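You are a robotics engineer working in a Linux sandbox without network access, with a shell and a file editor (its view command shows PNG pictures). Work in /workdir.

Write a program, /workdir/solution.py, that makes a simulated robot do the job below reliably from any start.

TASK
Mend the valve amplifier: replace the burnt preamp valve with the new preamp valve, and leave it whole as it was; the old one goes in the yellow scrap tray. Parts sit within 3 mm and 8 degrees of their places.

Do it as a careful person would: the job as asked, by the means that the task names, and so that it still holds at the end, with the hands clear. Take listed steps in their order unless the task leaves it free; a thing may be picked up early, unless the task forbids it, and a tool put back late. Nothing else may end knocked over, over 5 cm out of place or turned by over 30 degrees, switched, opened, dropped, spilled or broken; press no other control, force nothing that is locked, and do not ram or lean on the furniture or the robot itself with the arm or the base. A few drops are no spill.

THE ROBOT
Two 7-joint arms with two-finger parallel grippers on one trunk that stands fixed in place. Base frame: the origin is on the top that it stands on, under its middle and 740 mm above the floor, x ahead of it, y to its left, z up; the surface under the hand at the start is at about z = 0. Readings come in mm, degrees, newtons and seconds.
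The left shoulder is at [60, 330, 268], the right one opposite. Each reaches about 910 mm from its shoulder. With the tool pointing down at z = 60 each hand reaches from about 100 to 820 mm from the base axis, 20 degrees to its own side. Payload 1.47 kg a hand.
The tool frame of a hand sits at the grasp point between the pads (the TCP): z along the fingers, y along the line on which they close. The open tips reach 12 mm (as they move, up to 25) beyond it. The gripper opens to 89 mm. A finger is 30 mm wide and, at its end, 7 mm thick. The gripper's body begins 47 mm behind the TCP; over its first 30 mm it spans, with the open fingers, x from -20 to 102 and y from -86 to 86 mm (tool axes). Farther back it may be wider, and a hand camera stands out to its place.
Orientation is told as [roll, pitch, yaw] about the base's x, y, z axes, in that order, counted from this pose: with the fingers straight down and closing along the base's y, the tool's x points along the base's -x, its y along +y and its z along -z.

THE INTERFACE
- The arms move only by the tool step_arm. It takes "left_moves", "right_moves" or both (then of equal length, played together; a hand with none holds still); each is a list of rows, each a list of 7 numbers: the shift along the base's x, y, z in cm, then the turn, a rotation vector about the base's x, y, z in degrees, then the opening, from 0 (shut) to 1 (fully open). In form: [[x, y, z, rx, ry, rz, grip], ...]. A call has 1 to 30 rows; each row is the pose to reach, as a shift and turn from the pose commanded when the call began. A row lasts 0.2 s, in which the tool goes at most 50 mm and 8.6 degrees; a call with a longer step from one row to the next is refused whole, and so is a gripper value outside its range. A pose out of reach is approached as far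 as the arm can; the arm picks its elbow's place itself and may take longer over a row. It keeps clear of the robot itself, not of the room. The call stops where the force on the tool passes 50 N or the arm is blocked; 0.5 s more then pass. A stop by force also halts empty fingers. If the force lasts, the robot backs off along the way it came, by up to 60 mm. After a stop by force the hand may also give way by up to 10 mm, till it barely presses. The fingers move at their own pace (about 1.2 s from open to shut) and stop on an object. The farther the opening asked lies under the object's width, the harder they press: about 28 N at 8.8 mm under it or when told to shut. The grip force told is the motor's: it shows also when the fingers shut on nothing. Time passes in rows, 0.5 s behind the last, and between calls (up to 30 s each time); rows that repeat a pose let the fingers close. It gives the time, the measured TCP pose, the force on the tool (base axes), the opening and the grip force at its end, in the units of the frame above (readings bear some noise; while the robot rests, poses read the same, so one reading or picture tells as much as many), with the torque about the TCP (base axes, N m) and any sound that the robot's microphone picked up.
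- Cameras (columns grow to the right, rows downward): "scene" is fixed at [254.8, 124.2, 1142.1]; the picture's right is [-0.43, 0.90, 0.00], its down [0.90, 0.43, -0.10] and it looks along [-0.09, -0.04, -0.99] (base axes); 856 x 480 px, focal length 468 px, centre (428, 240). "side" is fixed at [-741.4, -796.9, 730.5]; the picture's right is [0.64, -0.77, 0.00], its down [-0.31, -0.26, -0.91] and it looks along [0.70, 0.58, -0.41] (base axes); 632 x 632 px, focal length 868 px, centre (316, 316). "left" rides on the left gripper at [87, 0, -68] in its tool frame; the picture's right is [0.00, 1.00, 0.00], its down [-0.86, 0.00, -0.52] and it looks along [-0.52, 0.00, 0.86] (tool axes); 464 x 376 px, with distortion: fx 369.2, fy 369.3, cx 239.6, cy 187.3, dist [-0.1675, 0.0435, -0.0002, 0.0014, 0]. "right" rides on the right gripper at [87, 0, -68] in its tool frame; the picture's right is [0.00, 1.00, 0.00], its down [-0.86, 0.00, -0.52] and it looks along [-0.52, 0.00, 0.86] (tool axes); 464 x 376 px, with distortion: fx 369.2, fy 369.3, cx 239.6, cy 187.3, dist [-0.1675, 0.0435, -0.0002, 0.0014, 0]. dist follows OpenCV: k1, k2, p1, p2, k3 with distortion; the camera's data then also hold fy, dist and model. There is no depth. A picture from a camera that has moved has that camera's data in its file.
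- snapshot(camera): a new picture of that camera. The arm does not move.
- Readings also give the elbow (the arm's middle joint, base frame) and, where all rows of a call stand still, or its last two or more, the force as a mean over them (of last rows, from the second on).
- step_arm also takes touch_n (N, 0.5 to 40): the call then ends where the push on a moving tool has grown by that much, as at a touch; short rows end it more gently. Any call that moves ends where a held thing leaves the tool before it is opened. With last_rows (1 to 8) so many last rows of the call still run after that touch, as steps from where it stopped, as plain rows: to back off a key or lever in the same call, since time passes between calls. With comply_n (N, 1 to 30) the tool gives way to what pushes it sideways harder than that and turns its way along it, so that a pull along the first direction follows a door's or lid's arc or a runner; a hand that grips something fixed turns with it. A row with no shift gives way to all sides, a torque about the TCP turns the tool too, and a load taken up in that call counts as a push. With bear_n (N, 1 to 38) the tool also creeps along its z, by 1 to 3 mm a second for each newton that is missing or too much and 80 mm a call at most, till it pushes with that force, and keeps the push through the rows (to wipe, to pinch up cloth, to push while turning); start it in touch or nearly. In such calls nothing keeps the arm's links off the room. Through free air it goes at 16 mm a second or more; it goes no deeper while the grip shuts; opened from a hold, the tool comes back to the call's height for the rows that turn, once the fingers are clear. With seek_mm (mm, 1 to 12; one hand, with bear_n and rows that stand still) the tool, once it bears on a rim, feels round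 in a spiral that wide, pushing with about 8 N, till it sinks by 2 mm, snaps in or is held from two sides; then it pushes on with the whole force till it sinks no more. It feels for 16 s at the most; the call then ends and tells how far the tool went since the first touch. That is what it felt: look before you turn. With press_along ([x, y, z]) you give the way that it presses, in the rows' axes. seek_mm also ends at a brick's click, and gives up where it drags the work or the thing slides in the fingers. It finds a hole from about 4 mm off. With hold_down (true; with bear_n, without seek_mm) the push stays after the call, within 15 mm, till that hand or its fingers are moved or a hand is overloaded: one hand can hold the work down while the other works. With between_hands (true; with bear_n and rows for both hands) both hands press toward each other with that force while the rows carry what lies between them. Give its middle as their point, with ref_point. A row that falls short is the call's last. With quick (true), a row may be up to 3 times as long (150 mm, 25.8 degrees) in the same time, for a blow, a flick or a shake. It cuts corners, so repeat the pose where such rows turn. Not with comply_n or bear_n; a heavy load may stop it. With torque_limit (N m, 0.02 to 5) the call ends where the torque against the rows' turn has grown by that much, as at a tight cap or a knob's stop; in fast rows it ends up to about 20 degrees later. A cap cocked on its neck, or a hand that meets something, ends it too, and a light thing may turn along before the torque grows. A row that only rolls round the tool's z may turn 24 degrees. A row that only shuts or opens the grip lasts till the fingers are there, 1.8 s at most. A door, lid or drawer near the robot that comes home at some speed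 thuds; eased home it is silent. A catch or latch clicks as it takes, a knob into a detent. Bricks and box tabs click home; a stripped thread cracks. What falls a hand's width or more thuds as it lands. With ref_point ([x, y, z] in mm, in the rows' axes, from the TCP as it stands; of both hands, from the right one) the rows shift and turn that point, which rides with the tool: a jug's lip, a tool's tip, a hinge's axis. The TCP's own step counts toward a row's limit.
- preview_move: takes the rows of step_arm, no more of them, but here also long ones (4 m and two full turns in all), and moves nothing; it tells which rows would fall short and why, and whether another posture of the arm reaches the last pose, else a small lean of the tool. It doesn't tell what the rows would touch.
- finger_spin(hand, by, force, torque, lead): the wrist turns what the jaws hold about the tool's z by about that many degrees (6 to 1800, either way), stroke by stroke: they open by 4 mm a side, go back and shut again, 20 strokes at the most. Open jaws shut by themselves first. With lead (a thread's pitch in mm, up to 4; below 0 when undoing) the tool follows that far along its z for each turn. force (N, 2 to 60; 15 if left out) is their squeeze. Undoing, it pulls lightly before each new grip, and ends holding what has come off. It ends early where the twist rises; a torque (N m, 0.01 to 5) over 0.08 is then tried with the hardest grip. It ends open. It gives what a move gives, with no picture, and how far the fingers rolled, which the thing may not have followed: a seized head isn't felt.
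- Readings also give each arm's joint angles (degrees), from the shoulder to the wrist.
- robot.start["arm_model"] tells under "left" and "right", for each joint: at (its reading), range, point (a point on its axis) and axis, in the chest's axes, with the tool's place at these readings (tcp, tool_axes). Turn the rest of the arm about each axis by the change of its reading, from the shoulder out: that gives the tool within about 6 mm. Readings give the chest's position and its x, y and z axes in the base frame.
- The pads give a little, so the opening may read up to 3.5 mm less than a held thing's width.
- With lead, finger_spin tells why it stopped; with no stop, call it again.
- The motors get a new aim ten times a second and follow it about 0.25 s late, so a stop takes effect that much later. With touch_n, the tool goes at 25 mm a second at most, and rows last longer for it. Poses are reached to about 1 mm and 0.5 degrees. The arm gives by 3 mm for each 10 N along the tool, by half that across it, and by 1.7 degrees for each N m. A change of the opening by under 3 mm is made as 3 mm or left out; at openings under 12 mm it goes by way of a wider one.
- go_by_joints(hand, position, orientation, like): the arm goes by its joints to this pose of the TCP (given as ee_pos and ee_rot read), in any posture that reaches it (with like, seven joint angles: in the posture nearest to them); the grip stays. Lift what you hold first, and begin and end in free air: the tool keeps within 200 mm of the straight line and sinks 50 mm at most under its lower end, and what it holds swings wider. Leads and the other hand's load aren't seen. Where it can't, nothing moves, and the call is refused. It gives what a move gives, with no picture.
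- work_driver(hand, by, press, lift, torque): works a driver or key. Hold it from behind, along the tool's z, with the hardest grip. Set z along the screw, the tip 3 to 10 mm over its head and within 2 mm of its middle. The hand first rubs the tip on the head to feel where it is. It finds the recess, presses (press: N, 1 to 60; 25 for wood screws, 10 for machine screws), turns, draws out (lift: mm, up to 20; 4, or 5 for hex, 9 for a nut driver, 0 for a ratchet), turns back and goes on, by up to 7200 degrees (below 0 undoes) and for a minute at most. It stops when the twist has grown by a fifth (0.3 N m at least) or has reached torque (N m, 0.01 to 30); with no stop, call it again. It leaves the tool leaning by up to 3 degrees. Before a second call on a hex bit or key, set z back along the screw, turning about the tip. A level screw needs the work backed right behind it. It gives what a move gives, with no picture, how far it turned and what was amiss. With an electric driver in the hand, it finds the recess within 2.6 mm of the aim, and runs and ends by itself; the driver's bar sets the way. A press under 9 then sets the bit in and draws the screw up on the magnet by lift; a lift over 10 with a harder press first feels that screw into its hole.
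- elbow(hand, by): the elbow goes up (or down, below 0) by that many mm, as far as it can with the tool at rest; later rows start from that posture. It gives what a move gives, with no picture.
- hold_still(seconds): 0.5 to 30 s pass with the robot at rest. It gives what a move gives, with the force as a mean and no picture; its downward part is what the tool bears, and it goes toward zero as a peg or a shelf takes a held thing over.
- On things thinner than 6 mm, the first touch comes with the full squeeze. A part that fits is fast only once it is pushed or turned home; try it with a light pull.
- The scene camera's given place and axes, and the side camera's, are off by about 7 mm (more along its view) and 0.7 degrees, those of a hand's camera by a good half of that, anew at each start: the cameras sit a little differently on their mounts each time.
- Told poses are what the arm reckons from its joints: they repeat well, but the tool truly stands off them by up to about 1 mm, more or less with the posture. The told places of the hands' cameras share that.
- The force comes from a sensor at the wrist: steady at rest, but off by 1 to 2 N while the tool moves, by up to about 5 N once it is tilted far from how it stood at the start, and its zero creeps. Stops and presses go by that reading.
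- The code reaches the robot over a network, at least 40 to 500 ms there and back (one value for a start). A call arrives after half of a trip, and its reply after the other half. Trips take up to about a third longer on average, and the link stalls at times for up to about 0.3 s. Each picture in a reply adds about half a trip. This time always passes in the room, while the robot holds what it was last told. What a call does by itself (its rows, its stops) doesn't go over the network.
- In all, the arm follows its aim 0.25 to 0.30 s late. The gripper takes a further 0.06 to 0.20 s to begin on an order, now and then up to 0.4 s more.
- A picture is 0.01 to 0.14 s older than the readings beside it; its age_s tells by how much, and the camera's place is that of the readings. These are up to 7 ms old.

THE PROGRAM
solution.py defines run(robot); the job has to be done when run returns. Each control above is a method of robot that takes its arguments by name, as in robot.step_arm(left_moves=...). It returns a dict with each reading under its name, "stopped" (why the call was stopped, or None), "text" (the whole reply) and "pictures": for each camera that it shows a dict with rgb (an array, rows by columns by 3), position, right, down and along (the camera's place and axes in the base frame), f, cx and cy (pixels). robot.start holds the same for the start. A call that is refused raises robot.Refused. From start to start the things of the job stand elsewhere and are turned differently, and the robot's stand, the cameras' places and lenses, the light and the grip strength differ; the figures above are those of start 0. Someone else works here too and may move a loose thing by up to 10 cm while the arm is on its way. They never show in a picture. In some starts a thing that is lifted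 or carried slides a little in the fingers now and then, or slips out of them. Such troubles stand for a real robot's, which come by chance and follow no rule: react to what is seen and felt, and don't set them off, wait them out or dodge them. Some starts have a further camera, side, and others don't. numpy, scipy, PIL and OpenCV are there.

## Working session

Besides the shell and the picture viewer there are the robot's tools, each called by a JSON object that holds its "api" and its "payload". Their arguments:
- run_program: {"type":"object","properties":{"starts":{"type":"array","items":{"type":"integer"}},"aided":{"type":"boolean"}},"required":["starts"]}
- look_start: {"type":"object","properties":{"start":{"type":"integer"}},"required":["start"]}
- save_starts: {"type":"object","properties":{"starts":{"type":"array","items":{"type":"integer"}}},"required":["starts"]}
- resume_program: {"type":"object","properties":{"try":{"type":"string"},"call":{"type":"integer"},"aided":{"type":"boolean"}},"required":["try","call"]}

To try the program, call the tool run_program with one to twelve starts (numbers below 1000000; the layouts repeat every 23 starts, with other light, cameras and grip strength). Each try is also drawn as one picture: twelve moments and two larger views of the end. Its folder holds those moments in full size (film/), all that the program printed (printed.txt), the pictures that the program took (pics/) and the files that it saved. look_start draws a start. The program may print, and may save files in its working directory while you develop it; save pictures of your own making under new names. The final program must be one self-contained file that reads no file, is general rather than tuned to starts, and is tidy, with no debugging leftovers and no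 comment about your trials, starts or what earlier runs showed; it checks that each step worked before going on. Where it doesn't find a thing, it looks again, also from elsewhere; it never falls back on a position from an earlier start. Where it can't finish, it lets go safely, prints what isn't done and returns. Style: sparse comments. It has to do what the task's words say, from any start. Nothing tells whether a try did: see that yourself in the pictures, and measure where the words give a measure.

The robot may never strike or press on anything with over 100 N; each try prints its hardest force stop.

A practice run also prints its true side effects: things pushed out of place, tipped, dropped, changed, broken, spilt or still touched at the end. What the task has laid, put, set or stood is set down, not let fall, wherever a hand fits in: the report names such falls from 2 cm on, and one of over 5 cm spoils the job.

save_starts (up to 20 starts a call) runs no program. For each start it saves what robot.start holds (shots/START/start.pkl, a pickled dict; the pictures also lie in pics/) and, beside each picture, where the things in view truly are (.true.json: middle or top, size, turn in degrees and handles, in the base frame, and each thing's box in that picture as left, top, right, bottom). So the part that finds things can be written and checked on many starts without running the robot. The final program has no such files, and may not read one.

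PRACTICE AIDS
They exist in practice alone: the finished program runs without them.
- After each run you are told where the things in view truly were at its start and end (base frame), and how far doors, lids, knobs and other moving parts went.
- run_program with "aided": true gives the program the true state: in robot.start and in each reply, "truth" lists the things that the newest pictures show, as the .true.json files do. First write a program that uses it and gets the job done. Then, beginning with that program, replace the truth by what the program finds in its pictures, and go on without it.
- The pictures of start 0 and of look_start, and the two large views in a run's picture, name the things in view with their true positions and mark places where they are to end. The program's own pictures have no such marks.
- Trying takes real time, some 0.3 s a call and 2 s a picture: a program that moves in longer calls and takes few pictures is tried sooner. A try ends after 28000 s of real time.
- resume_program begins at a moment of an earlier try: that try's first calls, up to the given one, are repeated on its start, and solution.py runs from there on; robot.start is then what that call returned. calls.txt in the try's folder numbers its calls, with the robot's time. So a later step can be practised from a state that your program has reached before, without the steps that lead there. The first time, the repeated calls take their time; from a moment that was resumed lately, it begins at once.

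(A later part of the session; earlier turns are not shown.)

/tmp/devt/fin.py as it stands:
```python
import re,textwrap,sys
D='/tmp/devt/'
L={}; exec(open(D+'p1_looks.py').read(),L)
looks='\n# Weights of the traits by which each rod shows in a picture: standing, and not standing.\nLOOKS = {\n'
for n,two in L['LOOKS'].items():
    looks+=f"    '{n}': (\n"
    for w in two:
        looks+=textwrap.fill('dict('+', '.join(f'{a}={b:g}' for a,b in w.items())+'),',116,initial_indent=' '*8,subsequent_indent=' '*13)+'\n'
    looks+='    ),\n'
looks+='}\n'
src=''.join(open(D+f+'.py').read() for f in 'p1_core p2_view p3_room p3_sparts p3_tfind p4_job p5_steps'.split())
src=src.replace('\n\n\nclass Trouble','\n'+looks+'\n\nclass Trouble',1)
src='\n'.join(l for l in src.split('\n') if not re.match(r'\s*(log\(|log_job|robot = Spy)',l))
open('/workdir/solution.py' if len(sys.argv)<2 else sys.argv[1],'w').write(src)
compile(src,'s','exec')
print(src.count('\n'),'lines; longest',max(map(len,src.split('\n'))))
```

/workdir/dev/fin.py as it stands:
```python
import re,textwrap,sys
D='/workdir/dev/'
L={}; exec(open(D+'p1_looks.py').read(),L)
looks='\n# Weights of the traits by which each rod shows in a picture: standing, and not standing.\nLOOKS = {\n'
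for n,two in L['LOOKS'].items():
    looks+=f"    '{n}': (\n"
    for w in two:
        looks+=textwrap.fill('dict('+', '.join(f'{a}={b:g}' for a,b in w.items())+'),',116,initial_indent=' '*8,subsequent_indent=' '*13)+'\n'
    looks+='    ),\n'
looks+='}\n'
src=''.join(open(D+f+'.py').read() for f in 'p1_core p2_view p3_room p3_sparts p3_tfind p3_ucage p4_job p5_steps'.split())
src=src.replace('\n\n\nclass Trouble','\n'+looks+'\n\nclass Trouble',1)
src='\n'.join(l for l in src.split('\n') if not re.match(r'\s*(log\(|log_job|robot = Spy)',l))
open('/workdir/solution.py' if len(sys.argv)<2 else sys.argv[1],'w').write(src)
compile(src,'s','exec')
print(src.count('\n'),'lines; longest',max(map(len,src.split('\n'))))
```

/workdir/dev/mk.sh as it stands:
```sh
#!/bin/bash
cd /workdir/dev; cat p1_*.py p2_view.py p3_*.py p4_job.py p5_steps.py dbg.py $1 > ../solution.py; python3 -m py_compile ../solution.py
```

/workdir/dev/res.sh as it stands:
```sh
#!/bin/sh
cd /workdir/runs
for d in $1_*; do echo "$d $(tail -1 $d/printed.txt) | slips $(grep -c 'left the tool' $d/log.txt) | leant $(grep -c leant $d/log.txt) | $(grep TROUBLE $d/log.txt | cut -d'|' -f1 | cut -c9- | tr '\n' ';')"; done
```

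```bash
cd /workdir/dev; ./mk.sh ""; python3 fin.py /tmp/final.py; sed -n 1,480p /tmp/final.py
```

```text
1560 lines; longest 136
import copy
from itertools import product
from operator import itemgetter

import cv2
import numpy as np
from scipy import ndimage
from scipy.spatial.transform import Rotation

UP = np.array([0., 0., 1.])
DOWN = np.diag([-1., 1., -1.])
OPEN = 88.9
DECK = 60.
HOVER = 42.
TALL = 800.
NEAR, WIDE, FAR = (7, 4, 2, 2), (12, 7, 4, 2, 2), (20, 12, 7, 4, 2, 2)
LIGHTER, REDDER, WARMER = np.array([[.3, .5, .2], [.7, -.7, 0], [.7, .1, -.6]])

# Weights of the traits by which each rod shows in a picture: standing, and not standing.
LOOKS = {
    'new valve': (
        dict(busy_cap=4.8, busy_body=1.3, busy_ground=-4, tint=-6.9, band=-1.5, core=0.5, sharp_side=3.5,
             dark_head=4.6, sharp_head=5.3, dark_foot=-3.2, sharp_foot=5.7, dark_neck=2.5, sharp_neck=3.7, rings=1,
             busy_pins=-0.3, bias=-21.3),
        dict(busy_cap=5.6, busy_body=-0.4, busy_ground=-1.3, tint=-4.7, cap=1.3, core=1.2, sharp_side=0.6,
             dark_head=4, sharp_head=3.5, dark_foot=0.7, sharp_foot=3.8, dark_neck=-0.3, sharp_neck=0.9, rings=6.2,
             pins=1.9, busy_pins=1.1, busy_pip=3.7, busy_beyond=-1.3, bright_pins=1.8, stripe=4.1, bias=-19.2),
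    ),
    'burnt valve': (
        dict(tint=1.4, cap=2.2, band=-1.9, core=-0.9, sharp_side=1.2, dark_head=-2.7, sharp_head=0.9,
             sharp_foot=1.3, dark_neck=-1.5, rings=3, bias=-12.2),
        dict(cap=1.4, band=-3.4, dark_side=2.1, sharp_side=2.8, dark_head=-3.8, sharp_head=1.4, sharp_foot=1.7,
             dark_neck=-3, rings=-1.4, pip=-0.6, comb_cap=-1.8, busy_pins=0.9, busy_pip=1.9, bright_pins=0.5,
             stripe=1.9, bias=-18.2),
    ),
    'shield': (
        dict(dark_side=-0.4, sharp_side=1.5, dark_head=-3.6, sharp_head=0.5, dark_neck=-3.8, sharp_neck=1.2,
             hole=5.2, streak=-0.5, bias=-11.1),
        dict(tint=-2.2, cap=-1.3, band=0.7, core=2, dark_side=-3.6, dark_head=0.6, sharp_head=-1.8, sharp_foot=2.2,
             sharp_neck=8.3, hole=7.4, face_lip=-6, mouth=7.9, lip=7.9, mouth_spot=-3.9, face_seen=-1.5,
             mouth_seen=-3, ends=5.9, comb=9.6, streak=2.6, bias=-19.1),
    ),
}


class Trouble(Exception):
    pass


def check(good, trouble):
    if not good:
        raise Trouble(trouble)


def unit(v):
    return v / np.linalg.norm(v, axis=-1, keepdims=True)


def spin(rotvec):
    return cv2.Rodrigues(np.radians(np.asarray(rotvec, float)))[0]


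def rotvec(M):
    return Rotation.from_matrix(M).as_rotvec(degrees=True)


def wrap(deg):
    return (deg + 180) % 360 - 180


def bearing(v):
    return np.degrees(np.arctan2(v[1], v[0]))


def tool(yaw, pitch=0., roll=0.):
    return spin([0, 0, yaw]) @ spin([0, pitch, 0]) @ spin([roll, 0, 0]) @ DOWN


def swing_twist(T):
    axis = np.cross(-UP, T[:, 2])
    swing = axis / max(np.linalg.norm(axis), 1e-9) * np.degrees(np.arccos(np.clip(-T[2, 2], -1, 1)))
    return swing, bearing((spin(-swing) @ T @ DOWN)[:, 0])


class Pose:
    """A place and axes; called with points of its own frame, it gives them in the outer one."""

    def __init__(self, p=(0, 0, 0), R=np.eye(3)):
        self.p, self.R = np.array(p, float), R

    def __call__(self, points):
        return self.p + np.asarray(points, float) @ self.R.T

    def __matmul__(self, other):
        return Pose(self(other.p), self.R @ other.R)

    def inverse(self):
        return Pose(-self.p @ self.R, self.R.T)

    def moved(self, x, y, z=0., yaw=0.):
        return self @ Pose([x, y, z], spin([0, 0, yaw]))

    def gap(self, other):
        return np.linalg.norm(self.p - other.p)


class Arm:
    def __init__(self, robot, side):
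        self.robot, self.side = robot, side
        start = robot.start
        model, chest = start['arm_model'][side], np.array(start['chest position'])
        self.at, self.limits = np.array(model['at']), np.array(model['range'])
        self.points, self.axes = np.array(model['point']) + chest, unit(np.array(model['axis']))
        self.tcp = np.array(model['tcp']) + chest
        self.tool_axes = Rotation.from_matrix(np.array(model['tool_axes']).T).as_matrix()
        self.shoulder = self.points[0]
        self.grip, self.snaps = OPEN, 0
        self.read(start)
        self.p, self.T = self.pos, self.rot

    def read(self, reply):
        get = lambda key: np.array(reply[f'{self.side}_{key}'], float)
        self.pos, self.force, self.moment = get('ee_pos'), get('contact_force'), get('moment')
        self.rot = tool(*get('ee_rot')[::-1])
        self.width, self.joints = float(get('grip_width')), get('joint angles')
        self.text, self.stopped = reply['text'], reply.get('stopped')
        self.snaps += 'snap' in self.text

    def forward(self, q):
        M, t, points, axes = np.eye(3), np.zeros(3), [], []
        for point, axis, angle in zip(self.points, self.axes, q - self.at):
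            points.append(M @ point + t)
            axes.append(M @ axis)
            Q = spin(axis * angle)
            t, M = t + M @ (point - Q @ point), M @ Q
        return M @ self.tcp + t, M @ self.tool_axes, np.array(points), np.array(axes)

    def wrist_angle(self, p, T):
        return wrap(swing_twist(T)[1] - 180 - bearing(p - self.shoulder))

    def may_reach(self, p, T, wrist_range):
        """A quick test of a pose against the length of the arm and the turn of its wrist."""
        x, y, z = (p - self.shoulder) @ T
        return np.hypot(z - 247, np.hypot(x, y) - 76) < 645 and abs(self.wrist_angle(p, T)) < wrist_range

    def forearm(self, p, T):
        """Points under and beside the wrist and the forearm, with the elbow up."""
        wrist = flange = p - 247 * T[:, 2]
        for _ in range(3):
            span, back = np.linalg.norm(self.shoulder - wrist), unit(self.shoulder - wrist)
            along = np.clip((span ** 2 + 351 ** 2 - 298 ** 2) / (2 * span), -351, 351)
            rise = along * back + np.sqrt(351 ** 2 - along ** 2) * unit(UP - back[2] * back)
            wrist = flange + 76 * unit(rise - rise @ T[:, 2] * T[:, 2] + 1e-6)
        skin = np.array([[0, 0, -70], *product((-55, 55), (-55, 55), [-40])])
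        return (np.r_[[flange], line(wrist, wrist + .7 * rise, 8)][:, None] + skin).reshape(-1, 3)

    def posture(self, p, T):
        """Elbow-up joint angles for a pose, or None."""
        sign = self.axes[0, 2]
        q = np.array([sign * bearing(p - self.shoulder), -20, 0, 130, 0, 90, -sign * self.wrist_angle(p, T)])
        for i in range(45):
            x, M, points, axes = self.forward(q)
            error = np.r_[(p - x) / 300, cv2.Rodrigues(T @ M.T)[0].ravel()]
            J = np.r_[np.cross(axes, x - points).T / 300, axes.T]
            inverse = J.T @ np.linalg.inv(J @ J.T + 1e-4 * np.eye(6))
            relax = -np.radians(q) * [0, 0, .5, 0, .15, 0, 0] * (i < 35)
            dq = inverse @ error + (np.eye(7) - inverse @ J) @ relax
            dq *= min(1, .3 / max(abs(dq).max(), 1e-9))
            q = np.clip(q + np.degrees(dq), self.limits[:, 0] + 3, self.limits[:, 1] - 3)
        return q if np.linalg.norm(error) < 2e-3 else None

    def twist_to(self, p, T):
        """The turn to a pose that keeps the wrist inside its range, or brings it back there."""
        now = self.joints[6] + wrap(self.wrist_angle(self.p, self.T) - self.joints[6])
        return self.wrist_angle(p, T) - now + wrap(bearing(p - self.shoulder) - bearing(self.p - self.shoulder))

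    def path(self, p0, T0, p, T, step, turn, twist=None):
        (s0, w0), (s1, w1) = swing_twist(T0), swing_twist(T)
        twist = wrap(w1 - w0) if twist is None else twist
        n = int(max(np.linalg.norm(p - p0) / step, np.hypot(twist, np.linalg.norm(s1 - s0)) / turn)) + 1
        return [(p0 + (p - p0) * k, spin(s0 + (s1 - s0) * k) @ tool(w0 + twist * k)) for k in np.arange(1, n + 1) / n]

    def rows(self, poses):
        rows, last = [], np.zeros(3)
        for p, T in poses:
            turn = rotvec(T @ self.T.T)
            same = turn + np.array([[0], [-360], [360]]) * unit((turn if np.linalg.norm(turn) > 3 else last) + 1e-9)
            last = same[np.linalg.norm(same - last, axis=1).argmin()]
            rows.append([*map(float, np.r_[(p - self.p) / 10, last.clip(-399, 399)]), self.grip / OPEN])
        return rows

    def play(self, poses, **options):
        reply = self.robot.step_arm(**{f'{self.side}_moves': self.rows(poses)}, **options)
        self.read(reply)
        done = not self.stopped and 'out of reach' not in self.text
        p, T = poses[-1]
        self.p = p if np.linalg.norm(self.pos - p) < .8 else self.pos
        self.T = T if np.linalg.norm(rotvec(T @ self.rot.T)) < 1 else self.rot
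        return done

    def follow(self, poses, **options):
        return all(self.play(poses[i:i + 22], **options) for i in range(0, len(poses), 22))

    def move(self, p=None, T=None, grip=None, step=25, rest=0, **options):
        self.grip = self.grip if grip is None else float(grip)
        poses = self.path(self.p, self.T, self.p if p is None else p, self.T if T is None else T, step, 7.5)
        return self.follow(poses + poses[-1:] * rest, **options)

    def reaches(self, poses):
        poses = poses[::-1 - len(poses) // 30][::-1]
        try:
            return 'every row is in reach' in self.robot.preview_move(**{f'{self.side}_moves': self.rows(poses)})['text']
        except self.robot.Refused:
            return False

    def raise_elbow(self):
        if abs(self.joints[2]) > 35:
            try:
                self.read(self.robot.elbow(hand=self.side, by=120))
            except self.robot.Refused:
                pass

    def by_joints(self, p, T, q):
        angles = Rotation.from_matrix(T @ DOWN).as_euler('xyz', degrees=True)
        try:
            reply = self.robot.go_by_joints(hand=self.side, position=[*map(float, p)],
                                            orientation=[*map(float, angles)], like=[*map(float, q)])
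        except self.robot.Refused:
            return False
        self.read(reply)
        done = not self.stopped and np.linalg.norm(self.pos - p) < 5
        self.p, self.T = (np.array(p, float), T) if done else (self.pos, self.rot)
        return done


def line(a, b, n=10):
    return np.linspace(np.array(a, float), np.array(b, float), n)


def thin_out(poses, step):
    """Keeps as few poses as make rows of a step's length without cutting corners."""
    points, kept = np.array([p for p, _ in poses]), [0]
    for i in range(2, len(poses)):
        run = points[kept[-1]:i + 1] - points[kept[-1]]
        length, turn = np.linalg.norm(run[-1]), np.linalg.norm(rotvec(poses[i][1] @ poses[kept[-1]][1].T))
        if length > step or turn > 8 or np.linalg.norm(np.cross(run, run[-1]), axis=1).max() > 3 * length:
            kept.append(i - 1)
    return [poses[i] for i in kept[1:]]


def frame(axis):
    """Axes, as columns, whose z is the given direction and whose y is level."""
    level = unit(np.cross(UP, axis) + [1e-9, 2e-9, 0])
    return np.c_[np.cross(level, axis), level, axis]


def circle(centre, axis, radius, n=28):
    angle = np.arange(n) * 2 * np.pi / n
    return centre + radius * np.c_[np.cos(angle), np.sin(angle)] @ frame(axis)[:, :2].T


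def rectangle(half, heights, n=9):
    """The four sides, anticlockwise from the one toward +x, each at its own height."""
    corners = np.array([[1, -1], [1, 1], [-1, 1], [-1, -1], [1, -1]]) * half
    return [line([*corners[i], z], [*corners[i + 1], z], n + 2)[1:-1] for i, z in enumerate(np.broadcast_to(heights, 4))]


def block_outline(pose, half, low, top, view, n=9):
    """What bounds a block seen from above: a side's lower edge if it faces the eye, else its upper edge."""
    eye = pose.inverse()(view.eye)[:2]
    return [pose(side) for side in rectangle(half, np.where(np.r_[eye, -eye] > np.r_[half, half], low, top), n)]


def sample(image, uv):
    flat = np.float32(uv).reshape(-1, 1, 2)
    parts = [cv2.remap(image, flat[i:i + 32000], None, cv2.INTER_LINEAR, borderMode=cv2.BORDER_CONSTANT)
             for i in range(0, len(flat), 32000)]
    return np.concatenate(parts).reshape(uv.shape[:-1] + image.shape[2:])


def tip_reach(opening):
    return np.interp(opening, [0, 20, 42, 65, OPEN], [25.3, 25.6, 24.2, 20, 12])


def hand_boxes(opening):
    """The hand as boxes (low corner, high corner) in tool axes; the first six are the fingers."""
    y, z = opening / 2, tip_reach(opening)
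    finger = [([-16, y, z - 42], [16, y + 7.5, z]), ([-9, y, z - 45], [9, y + 13, z - 12]),
              ([-21, y + 3, z - 58], [21, y + 22, z - 36])]
    links = [([-19, y + 3, z - 66], [19, y + 34, z - 52]), ([-19, 10, -68], [19, y + 46, z - 64])]
    mirror = lambda boxes: [([a[0], -b[1], a[2]], [b[0], -a[1], b[2]]) for a, b in boxes]
    body = [([-25, -55, -110], [25, 55, -47]), ([-38, -45, -300], [45, 45, -75]), ([-58, -18, -125], [0, 18, -85]),
            ([40, -20, -115], [75, 20, -85]), ([75, -16, -105], [113, 16, -68])]
    return np.array(finger + mirror(finger) + links + mirror(links) + body, float)


def box_points(low, high, step):
    axes = [np.linspace(a, b, int((b - a) / step) + 2) for a, b in zip(low, high)]
    points = np.stack(np.meshgrid(*axes), -1).reshape(-1, 3)
    return points[((points == low) | (points == high)).any(1)]


def camera_axes(picture):
    return np.array([picture[key] for key in ('right', 'down', 'along')], float).T


def light_and_hue(rgb):
    logs = np.log(np.float32(rgb) + 10)
    return logs @ np.float32(LIGHTER), logs[..., ::2] - logs[..., 1:2]


class View:
    """A hand-camera picture, taken at the tool pose p, T; mount is the camera's place and axes on the tool."""

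    def __init__(self, picture, p, T, mount, opening, grey=0.):
        self.K = np.array([[picture['f'], 0, picture['cx']], [0, picture.get('fy', picture['f']), picture['cy']], [0, 0, 1]])
        self.dist = np.array(picture.get('dist', np.zeros(5)), float)
        self.p, self.T, self.opening = p, T, opening
        self.eye, self.axes = p + T @ mount[0], T @ mount[1]
        self.rgb = cv2.GaussianBlur(np.float32(picture['rgb']), (0, 0), .7)
        self.light, self.hue = light_and_hue(self.rgb)
        self.hue -= grey
        self.clear = np.ones_like(self.light)
        for low, high in hand_boxes(opening)[:6]:
            corners = self.pixel(self.p + box_points(low, high, 15) @ self.T.T)
            cv2.fillConvexPoly(self.clear, cv2.convexHull(np.int32(corners.round())), 0)
        self.clear = cv2.erode(self.clear, np.ones((5, 5)), borderValue=0)

    def pixel(self, points):
        x, y, z = np.moveaxis((points - self.eye) @ self.axes, -1, 0)
        x, y = x / np.maximum(z, 1), y / np.maximum(z, 1)
        k1, k2, p1, p2, k3 = self.dist
        r = np.minimum(x * x + y * y, 1.2)
        scale = 1 + r * (k1 + r * (k2 + r * k3)) + 2 * (p1 * y + p2 * x)
        return np.stack([x * scale + p2 * r, y * scale + p1 * r], -1) * self.K.diagonal()[:2] + self.K[:2, 2]

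    def on_plane(self, uv, z):
        flat = cv2.undistortPoints(np.float64(uv).reshape(-1, 1, 2), self.K, self.dist)[:, 0]
        rays = np.c_[flat, np.ones(len(flat))] @ self.axes.T
        return self.eye + rays * (z - self.eye[2]) / np.minimum(rays[:, 2:], -.05)

    def mask(self, colour):
        red, blue = self.hue[..., 0], self.hue[..., 1]
        return {'red': (red > .13) & (blue > -.15), 'wood': (red > .05) & (blue < -.18) & (blue > -.5),
                'yellow': (red > .05) & (blue < -.48), 'green': red < -.25,
                'grey': (abs(red) < .09) & (abs(blue) < .14)}[colour]

    def edges(self, uv, colour, reach):
        """The strongest edge across each point of a curve; colour, if known, is what grows toward its left."""
        normals = unit(np.gradient(uv, axis=0))[:, ::-1] * [1, -1]
        steps = np.arange(-reach - 1, reach + 1.1, .5)
        across = uv[:, None] + steps[:, None] * normals[:, None]
        profile = np.sqrt(sample(self.rgb, across))
        change = profile[:, 2:] - profile[:, :-2]
        strength = np.sqrt((change ** 2).mean(-1)) if colour is None else change @ colour
        best = strength[:, 1:-1].argmax(1) + 1
        before, peak, after = (strength[np.arange(len(uv)), best + i] for i in (-1, 0, 1))
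        shift = steps[best + 1] + np.clip((after - before) / 4 / np.maximum(2 * peak - before - after, 1e-6), -.3, .3)
        seen = sample(self.clear, across[:, 2:-2]).min(1) > .5
        weight = np.clip(peak / .3 - .25, 0, 1) * (peak >= np.maximum(before, after))
        return normals, uv + shift[:, None] * normals, weight * seen, seen


def fit(views, outline, guess, spread, reaches=NEAR):
    """Pulls a model's outline onto the edges in the pictures; also tells the share of it that met an edge."""
    guess = x = np.array(guess, float)
    trace = lambda x: [(view, view.pixel(points), colour) for view in views for points, colour in outline(x, view)]
    for reach in reaches:
        found = [view.edges(uv, colour, reach) for view, uv, colour in trace(x)]
        normals, targets, weights, seen = map(np.concatenate, zip(*found))
        gaps = lambda x: ((np.concatenate([uv for _, uv, _ in trace(x)]) - targets) * normals).sum(1)
        gap, step = gaps(x), np.zeros(len(x))
        J = np.array([gaps(x + nudge) - gap for nudge in np.diag(spread) / 100]).T * 100
        for _ in range(6):
            JW = J.T * weights / (1 + (4 * (gap + J @ step) / reach) ** 2)
            step = -np.linalg.solve(JW @ J + np.eye(len(x)), JW @ gap + (x - guess) / spread)
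        x = x + step * spread
    return x, (weights * (abs(gaps(x)) < 1)).sum() / max(seen.sum(), len(seen) / 2)


def measure_mount(pictures, told):
    """Where the camera really sits on the hand, from the outline of the open fingers."""
    mean = dict(pictures[0], rgb=np.mean([np.sqrt(np.float32(picture['rgb'])) for picture in pictures], 0) ** 2)
    view = View(mean, np.zeros(3), np.eye(3), told, OPEN)
    view.clear[1:-1, 1:-1] = 1
    edges = [line([15.4, 6.9, -5], [15.4, 6.9, 8]), line([15.4, 5.3, 10.8], [15.4, 3, 10.8], 6),
             line([11, 0, 11.85], [-11, 0, 11.85]), line([-14.9, 0, 7], [-14.9, 0, -3], 6)]
    mount = lambda x: (told[0] + x[:3], spin(x[3:]) @ told[1])

    def outline(x, view):
        eye, axes = mount(x)
        return [(told[0] + ((edge + [0, OPEN / 2, 0]) * [1, side, 1] - eye) @ axes @ told[1].T, -side * LIGHTER)
                for side in (1, -1) for edge in edges]

    for shift in [(0, 0, 0), *product((7, -7), repeat=3), *product((13, -13), repeat=3)]:
        x, share = fit([view], outline, [*shift, 0, 0, 0], [8, 8, 8, .4, .4, .4], (30, 22, 15, 10, 6, 3, 2, 2))
        if share > .8:
            return mount(x)
    raise Trouble('the fingers are not to be seen')


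class Room:
    """Height maps of the things on the table."""
    CELL, CORNER, EDGE, SHELVES = 3., np.array([-210., -570.]), -72, (4, 12, DECK, DECK + 8)

    def __init__(self):
        self.xy = self.CORNER + self.CELL * np.moveaxis(np.mgrid[:300, :480], 0, -1)
        self.things, self.top = {}, np.zeros(self.xy.shape[:2])
        self.bare = self.top > 0

    def block(self, pose, half, height):
        return height * (abs((self.xy - pose.p[:2]) @ pose.R[:2, :2]) < np.add(half, 1.5)).all(-1)

    def disc(self, centre, radius, height):
        return height * (np.linalg.norm(self.xy - centre[:2], axis=-1) < radius + 1.5)

    def put(self, name, *shapes):
        self.things[name] = np.max([0 * self.top, *shapes], 0)
        self.top = np.max(list(self.things.values()), 0)

    def cells(self, points):
        index = np.rint((points[..., :2] - self.CORNER) / self.CELL).astype(int)
        return tuple(np.moveaxis(np.clip(index, 0, np.subtract(self.top.shape, 1)), -1, 0))

    def stamp(self, part):
        points, heights = part.pose(part.points(2)), 0 * self.top
        np.maximum.at(heights, self.cells(points), points[:, 2])
        self.put(part.name, heights)

    def at(self, points):
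        return self.top[self.cells(points)]

    def without(self, part):
        rest = copy.copy(self)
        rest.things = dict(self.things)
        rest.put(part.name)
        return rest

    def widened(self, cells):
        wide = copy.copy(self)
        wide.top = ndimage.maximum_filter(self.top, 2 * cells + 1)
        return wide

    def without_margins(self):
        lean = copy.copy(self)
        lean.top = np.max([ndimage.minimum_filter(top, 11 if name == 'leaflet' else 3) for name, top in self.things.items()], 0)
        return lean

    def depth(self, points):
        return (self.at(points) - points[..., 2]).max(-1)

    def in_sight(self, eye, points):
        steps = np.arange(12, 230, 12)[:, None]
        return self.depth(points[..., None, :] + unit(eye - points)[..., None, :] * steps) < 0

    def spread(self, view, image, z):
        """A picture laid out on the level z, and where it shows that level."""
        uv = view.pixel(np.dstack([self.xy, np.full(self.top.shape, z)]))
        seen = sample(view.clear, uv)
        return sample(np.float32(image), uv) * seen, seen

    def match(self, views, colour, z, half, within=True):
        """The rectangle that holds the most of a colour, with the least of it round about."""
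        shown, seen = np.sum([self.spread(view, view.mask(colour), z) for view in views], 0)
        shown = shown / np.maximum(seen, 1) * within
        n = int(np.hypot(*half) / self.CELL) + 8
        offsets = self.CELL * np.moveaxis(np.mgrid[-n:n + 1, -n:n + 1], 0, -1)
        best = -1, None
        for yaw in range(-90, 90, 4):
            beyond = (abs(offsets @ spin([0, 0, yaw])[:2, :2]) - half).max(-1)
            inner = np.clip(.5 - beyond / self.CELL, 0, 1)
            outer = (beyond < 15) - inner
            score = cv2.filter2D(shown, -1, inner / inner.sum() - .3 * outer / outer.sum())
            if score.max() > best[0]:
                best = score.max(), Pose().moved(*self.xy.reshape(-1, 2)[score.argmax()], 0, yaw)
        return best

    def scan(self, views):
        """Marks the bare table, and as a steep slope whatever bounds it at the back."""
        level, x = np.median(views[0].light[views[0].mask('grey')]), self.xy[..., 0]
```

```bash
cd /workdir/dev; head -60 /workdir/runs/048_start311/log.txt | cut -c1-200; ./res.sh 048 | tail -30
```

```text
PLAN [['cage', 0, 19]]
1 go_b r t 2.0 [606.2, -377.7, 326.6] [9.2, 29.5, -91.5] F [0.8, 0.6, 0.5] M [-0.09, 0.13, 0.05] w 88.8 J [99, -32, -98, 94, -2, 70, -88]  
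2 go_b r t 3.9 [611.1, -516.7, 408.6] [15.2, 2.1, -108.3] F [0.7, 0.0, -0.2] M [0.01, 0.11, 0.01] w 88.8 J [140, -10, -157, 79, -2, 75, -88]  
3 step l t 4.7 [317.5, 42.1, 399.4] [0.0, 0.0, 0.1] F [0.0, -0.1, -0.1] M [0.02, 0.01, 0.0] w 88.8 J [37, -16, 8, 105, 2, 90, -134]  
4 go_b l t 7.4 [280.7, 470.9, 455.9] [0.2, 19.9, -180.0] F [-0.1, -0.3, 0.4] M [0.03, 0.03, 0.01] w 88.8 J [-35, -49, -4, 123, 8, 90, -37]  
5 snap survey
6 go_b l t 10.0 [280.3, 99.8, 456.1] [0.0, 20.1, -179.9] F [0.1, -0.1, 0.5] M [0.0, 0.07, 0.0] w 88.8 J [50, -36, 5, 116, -13, 88, 53]  
7 snap survey
8 go_b l t 12.1 [260.6, -200.1, 455.8] [-0.1, 19.9, 180.0] F [0.2, -0.1, 0.4] M [-0.01, 0.07, 0.01] w 88.8 J [78, 21, 0, 55, -19, 99, 73]  
9 snap survey
refit amplifier 3 [-10.11   1.73  -0.     0.    -0.     2.02] 0.67
refit amplifier 3 [-7.75  4.21 -0.    0.    0.    2.2 ] 0.4
amp 0.5440522 [137.41  20.76  -0.  ] 0.67
tray 0.9571839 [ 267. -330.    0.] 2.0
board 0.73247015 [  90. -186.    0.]
11 step l t 17.9 [141.4, 45.9, 273.2] [-0.2, 0.0, -105.1] F [0.3, -0.2, 0.3] M [0.02, 0.05, 0.0] w 88.8 J [72, -36, 1, 141, 0, 74, 148]  
12 snap cage_round
14 step l t 21.1 [162.5, 23.4, 273.0] [-0.2, -0.1, 179.9] F [0.2, 0.0, 0.2] M [0.0, 0.04, 0.0] w 88.8 J [89, -31, -14, 137, -7, 73, 79]  
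15 snap cage_round
17 step l t 24.9 [139.6, -4.7, 273.2] [-0.2, -0.1, 89.9] F [0.4, -0.1, 0.3] M [0.01, 0.07, 0.01] w 88.8 J [111, -30, -28, 133, -14, 73, 0]  
18 snap cage_round
align [-2.24 -0.89  0.1  -0.09 -0.23 -0.09] [135.17  19.87  -0.  ] 0.73
refit amplifier 3 [-11.72   0.91  -0.     0.     0.     2.  ] 0.67 | T [135.0, 20.0, 115.0] -90.0 0
refit amplifier 3 [-9.41  3.32 -0.    0.    0.    2.24] 0.41 | T [135.0, 20.0, 115.0] -90.0 0
amp 0.54453635 [135.8   19.94  -0.  ] 0.67
tray 0.95803946 [ 267. -333.    0.] -2.0
board 0.7440976 [  90. -186.    0.]
19 step l t 29.4 [139.7, -4.6, 273.1] [-0.2, -0.1, 89.9] F [0.4, -0.2, 0.4] M [0.02, 0.07, 0.01] w 30.0 J [111, -30, -28, 133, -14, 73, 0]  
21 step l t 30.7 [135.3, 20.1, 217.3] [-0.2, -0.2, 89.9] F [0.4, -0.3, 0.4] M [0.04, 0.07, 0.01] w 30.0 J [109, -33, -29, 145, -17, 66, 1]  
grasp 0.0 30 [135.17  19.87 176.  ] [ 0.   -0.   90.12] 42.0
22 snap cage_over
refit cage 1 [-0.1   0.4  -0.   -0.   -0.    0.16] 0.9 | T [135.0, 20.0, 115.0] -90.0 0
23 step l t 31.9 [135.2, 20.8, 217.5] [-0.2, -0.1, 90.5] F [0.2, -0.1, 0.5] M [0.02, 0.03, 0.0] w 30.0 J [109, -33, -28, 145, -17, 66, 2]  
24 step l t 34.5 [135.1, 20.4, 176.0] [-0.2, -0.1, 90.4] F [0.2, -0.3, 0.5] M [0.04, 0.03, 0.01] w 30.0 J [108, -30, -30, 150, -17, 57, 1] {'touch_n': 4} 
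25 step l t 35.8 [135.2, 20.4, 175.9] [-0.2, -0.1, 90.2] F [1.2, 0.0, 0.6] M [0.04, -0.01, -0.08] w 11.8 J [108, -30, -30, 150, -17, 57, 1]  
26 snap cage_grip
refit cage 1 [-0.11 -0.22  0.    0.    0.    0.09] 0.56 | T [135.0, 20.0, 115.0] -90.0 0
27 step l t 40.2 [134.6, 20.2, 275.9] [-0.2, -0.1, 90.5] F [0.2, -0.3, -2.6] M [0.05, 0.05, 0.01] w 11.8 J [109, -35, -26, 137, -15, 76, 2]  ['heard: pop']
29 step l t 42.0 [172.5, 128.6, 276.5] [-0.1, 0.3, 90.4] F [0.1, -0.2, 0.3] M [0.04, 0.03, 0.01] w 23.7 J [99, -58, -25, 147, -21, 87, -3]  ['heard: pop']
30 step l t 43.2 [172.8, 128.6, 275.4] [-0.1, 0.2, 90.4] F [0.1, -0.1, 0.3] M [0.01, 0.01, 0.0] w 0.0 J [99, -58, -25, 148, -21, 87, -3]  
DROP cage [172.8, 128.6, 275.4]
TROUBLE the arm was stopped on its way | T [82.0, 69.0, 121.0] -78.0 59
31 step l t 44.0 [172.9, 128.6, 275.4] [-0.1, 0.2, 90.4] F [0.1, -0.2, 0.3] M [0.02, 0.03, 0.0] w 0.0 J [99, -58, -25, 148, -21, 87, -3]  
32 step l t 46.0 [172.7, 128.6, 275.5] [-0.1, 0.2, 90.4] F [0.3, -0.2, 0.3] M [0.03, 0.05, 0.0] w 88.8 J [99, -58, -25, 148, -21, 87, -3]  
34 step l t 49.9 [273.0, 158.0, 375.0] [-0.1, -0.1, -165.0] F [0.0, -0.3, 0.5] M [0.04, 0.02, 0.01] w 88.8 J [67, -41, -17, 125, -11, 94, 68]  
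35 snap cage_far
37 step l t 54.5 [147.4, 27.0, 375.6] [0.1, -0.2, 75.1] F [0.3, -0.2, 0.4] M [0.03, 0.05, 0.0] w 88.8 J [108, -34, -23, 120, -12, 91, -16]  
38 snap cage_far
40 step l t 58.0 [71.2, 153.4, 374.2] [0.1, 0.1, -15.0] F [0.7, -0.5, 0.4] M [0.08, 0.09, 0.01] w 88.8 J [133, -63, -18, 133, -17, 108, -75]  
41 snap cage_far
handle 0 0.43850774 [42. 72.  0.]
refit cage 3 [-0.25 -6.41  0.   -0.   -0.   -9.45] 0.15 | T [82.0, 69.0, 121.0] -78.0 59
handle 60.0 0.6153792 [51. 63.  0.]
refit cage 3 [-0.64 -2.84  0.   -0.   -0.    0.67] 0.18 | T [82.0, 69.0, 121.0] -78.0 59
found [ 83.33  69.63 123.15] [-0.82 -0.14  0.55] 1.54 | T [82.0, 69.0, 121.0] -78.0 59
refit cage 3 [-2.31 -1.77 -5.13  1.59 -1.7   0.33] 0.63 | T [82.0, 69.0, 121.0] -78.0 59
43 step l t 65.4 [110.9, 143.6, 430.2] [0.0, -0.1, -39.9] F [0.1, -0.5, 0.3] M [0.07, 0.02, 0.01] w 88.8 J [144, -61, -22, 118, -23, 118, -98]  
44 snap cage_near
46 step l t 67.8 [-56.9, 146.7, 366.2] [-0.1, 0.1, -30.0] F [0.3, -0.4, 0.5] M [0.06, 0.06, 0.0] w 88.8 J [143, -51, -10, 133, -8, 97, -74]  
47 snap cage_near
048_start283 The amplifier is mended. | slips 0 | leant 0 | the arm was stopped on its way ;
048_start286 The amplifier is mended. | slips 0 | leant 0 | the arm was stopped on its way ;
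048_start287 The amplifier is mended. | slips 1 | leant 0 | the cage did not come up ;the cage did not come up ;
048_start289 The amplifier is mended. | slips 0 | leant 0 | the arm was stopped on its way ;
048_start290 The amplifier is mended. | slips 0 | leant 0 | the cage slipped out ;
048_start293 The amplifier is mended. | slips 1 | leant 0 | the arm was stopped on its way ;the arm was stopped on its way ;
048_start306 The amplifier is mended. | slips 0 | leant 0 | the arm was stopped on its way ;
048_start307 The amplifier is mended. | slips 0 | leant 0 | the arm was stopped on its way ;
048_start308 The amplifier is mended. | slips 0 | leant 0 | the arm was stopped on its way ;
048_start309 The amplifier is mended. | slips 0 | leant 0 | the cage slipped out ;
048_start310 The amplifier is mended. | slips 0 | leant 0 | the cage did not come up ;
048_start311 The amplifier is mended. | slips 0 | leant 0 | the arm was stopped on its way ;
```

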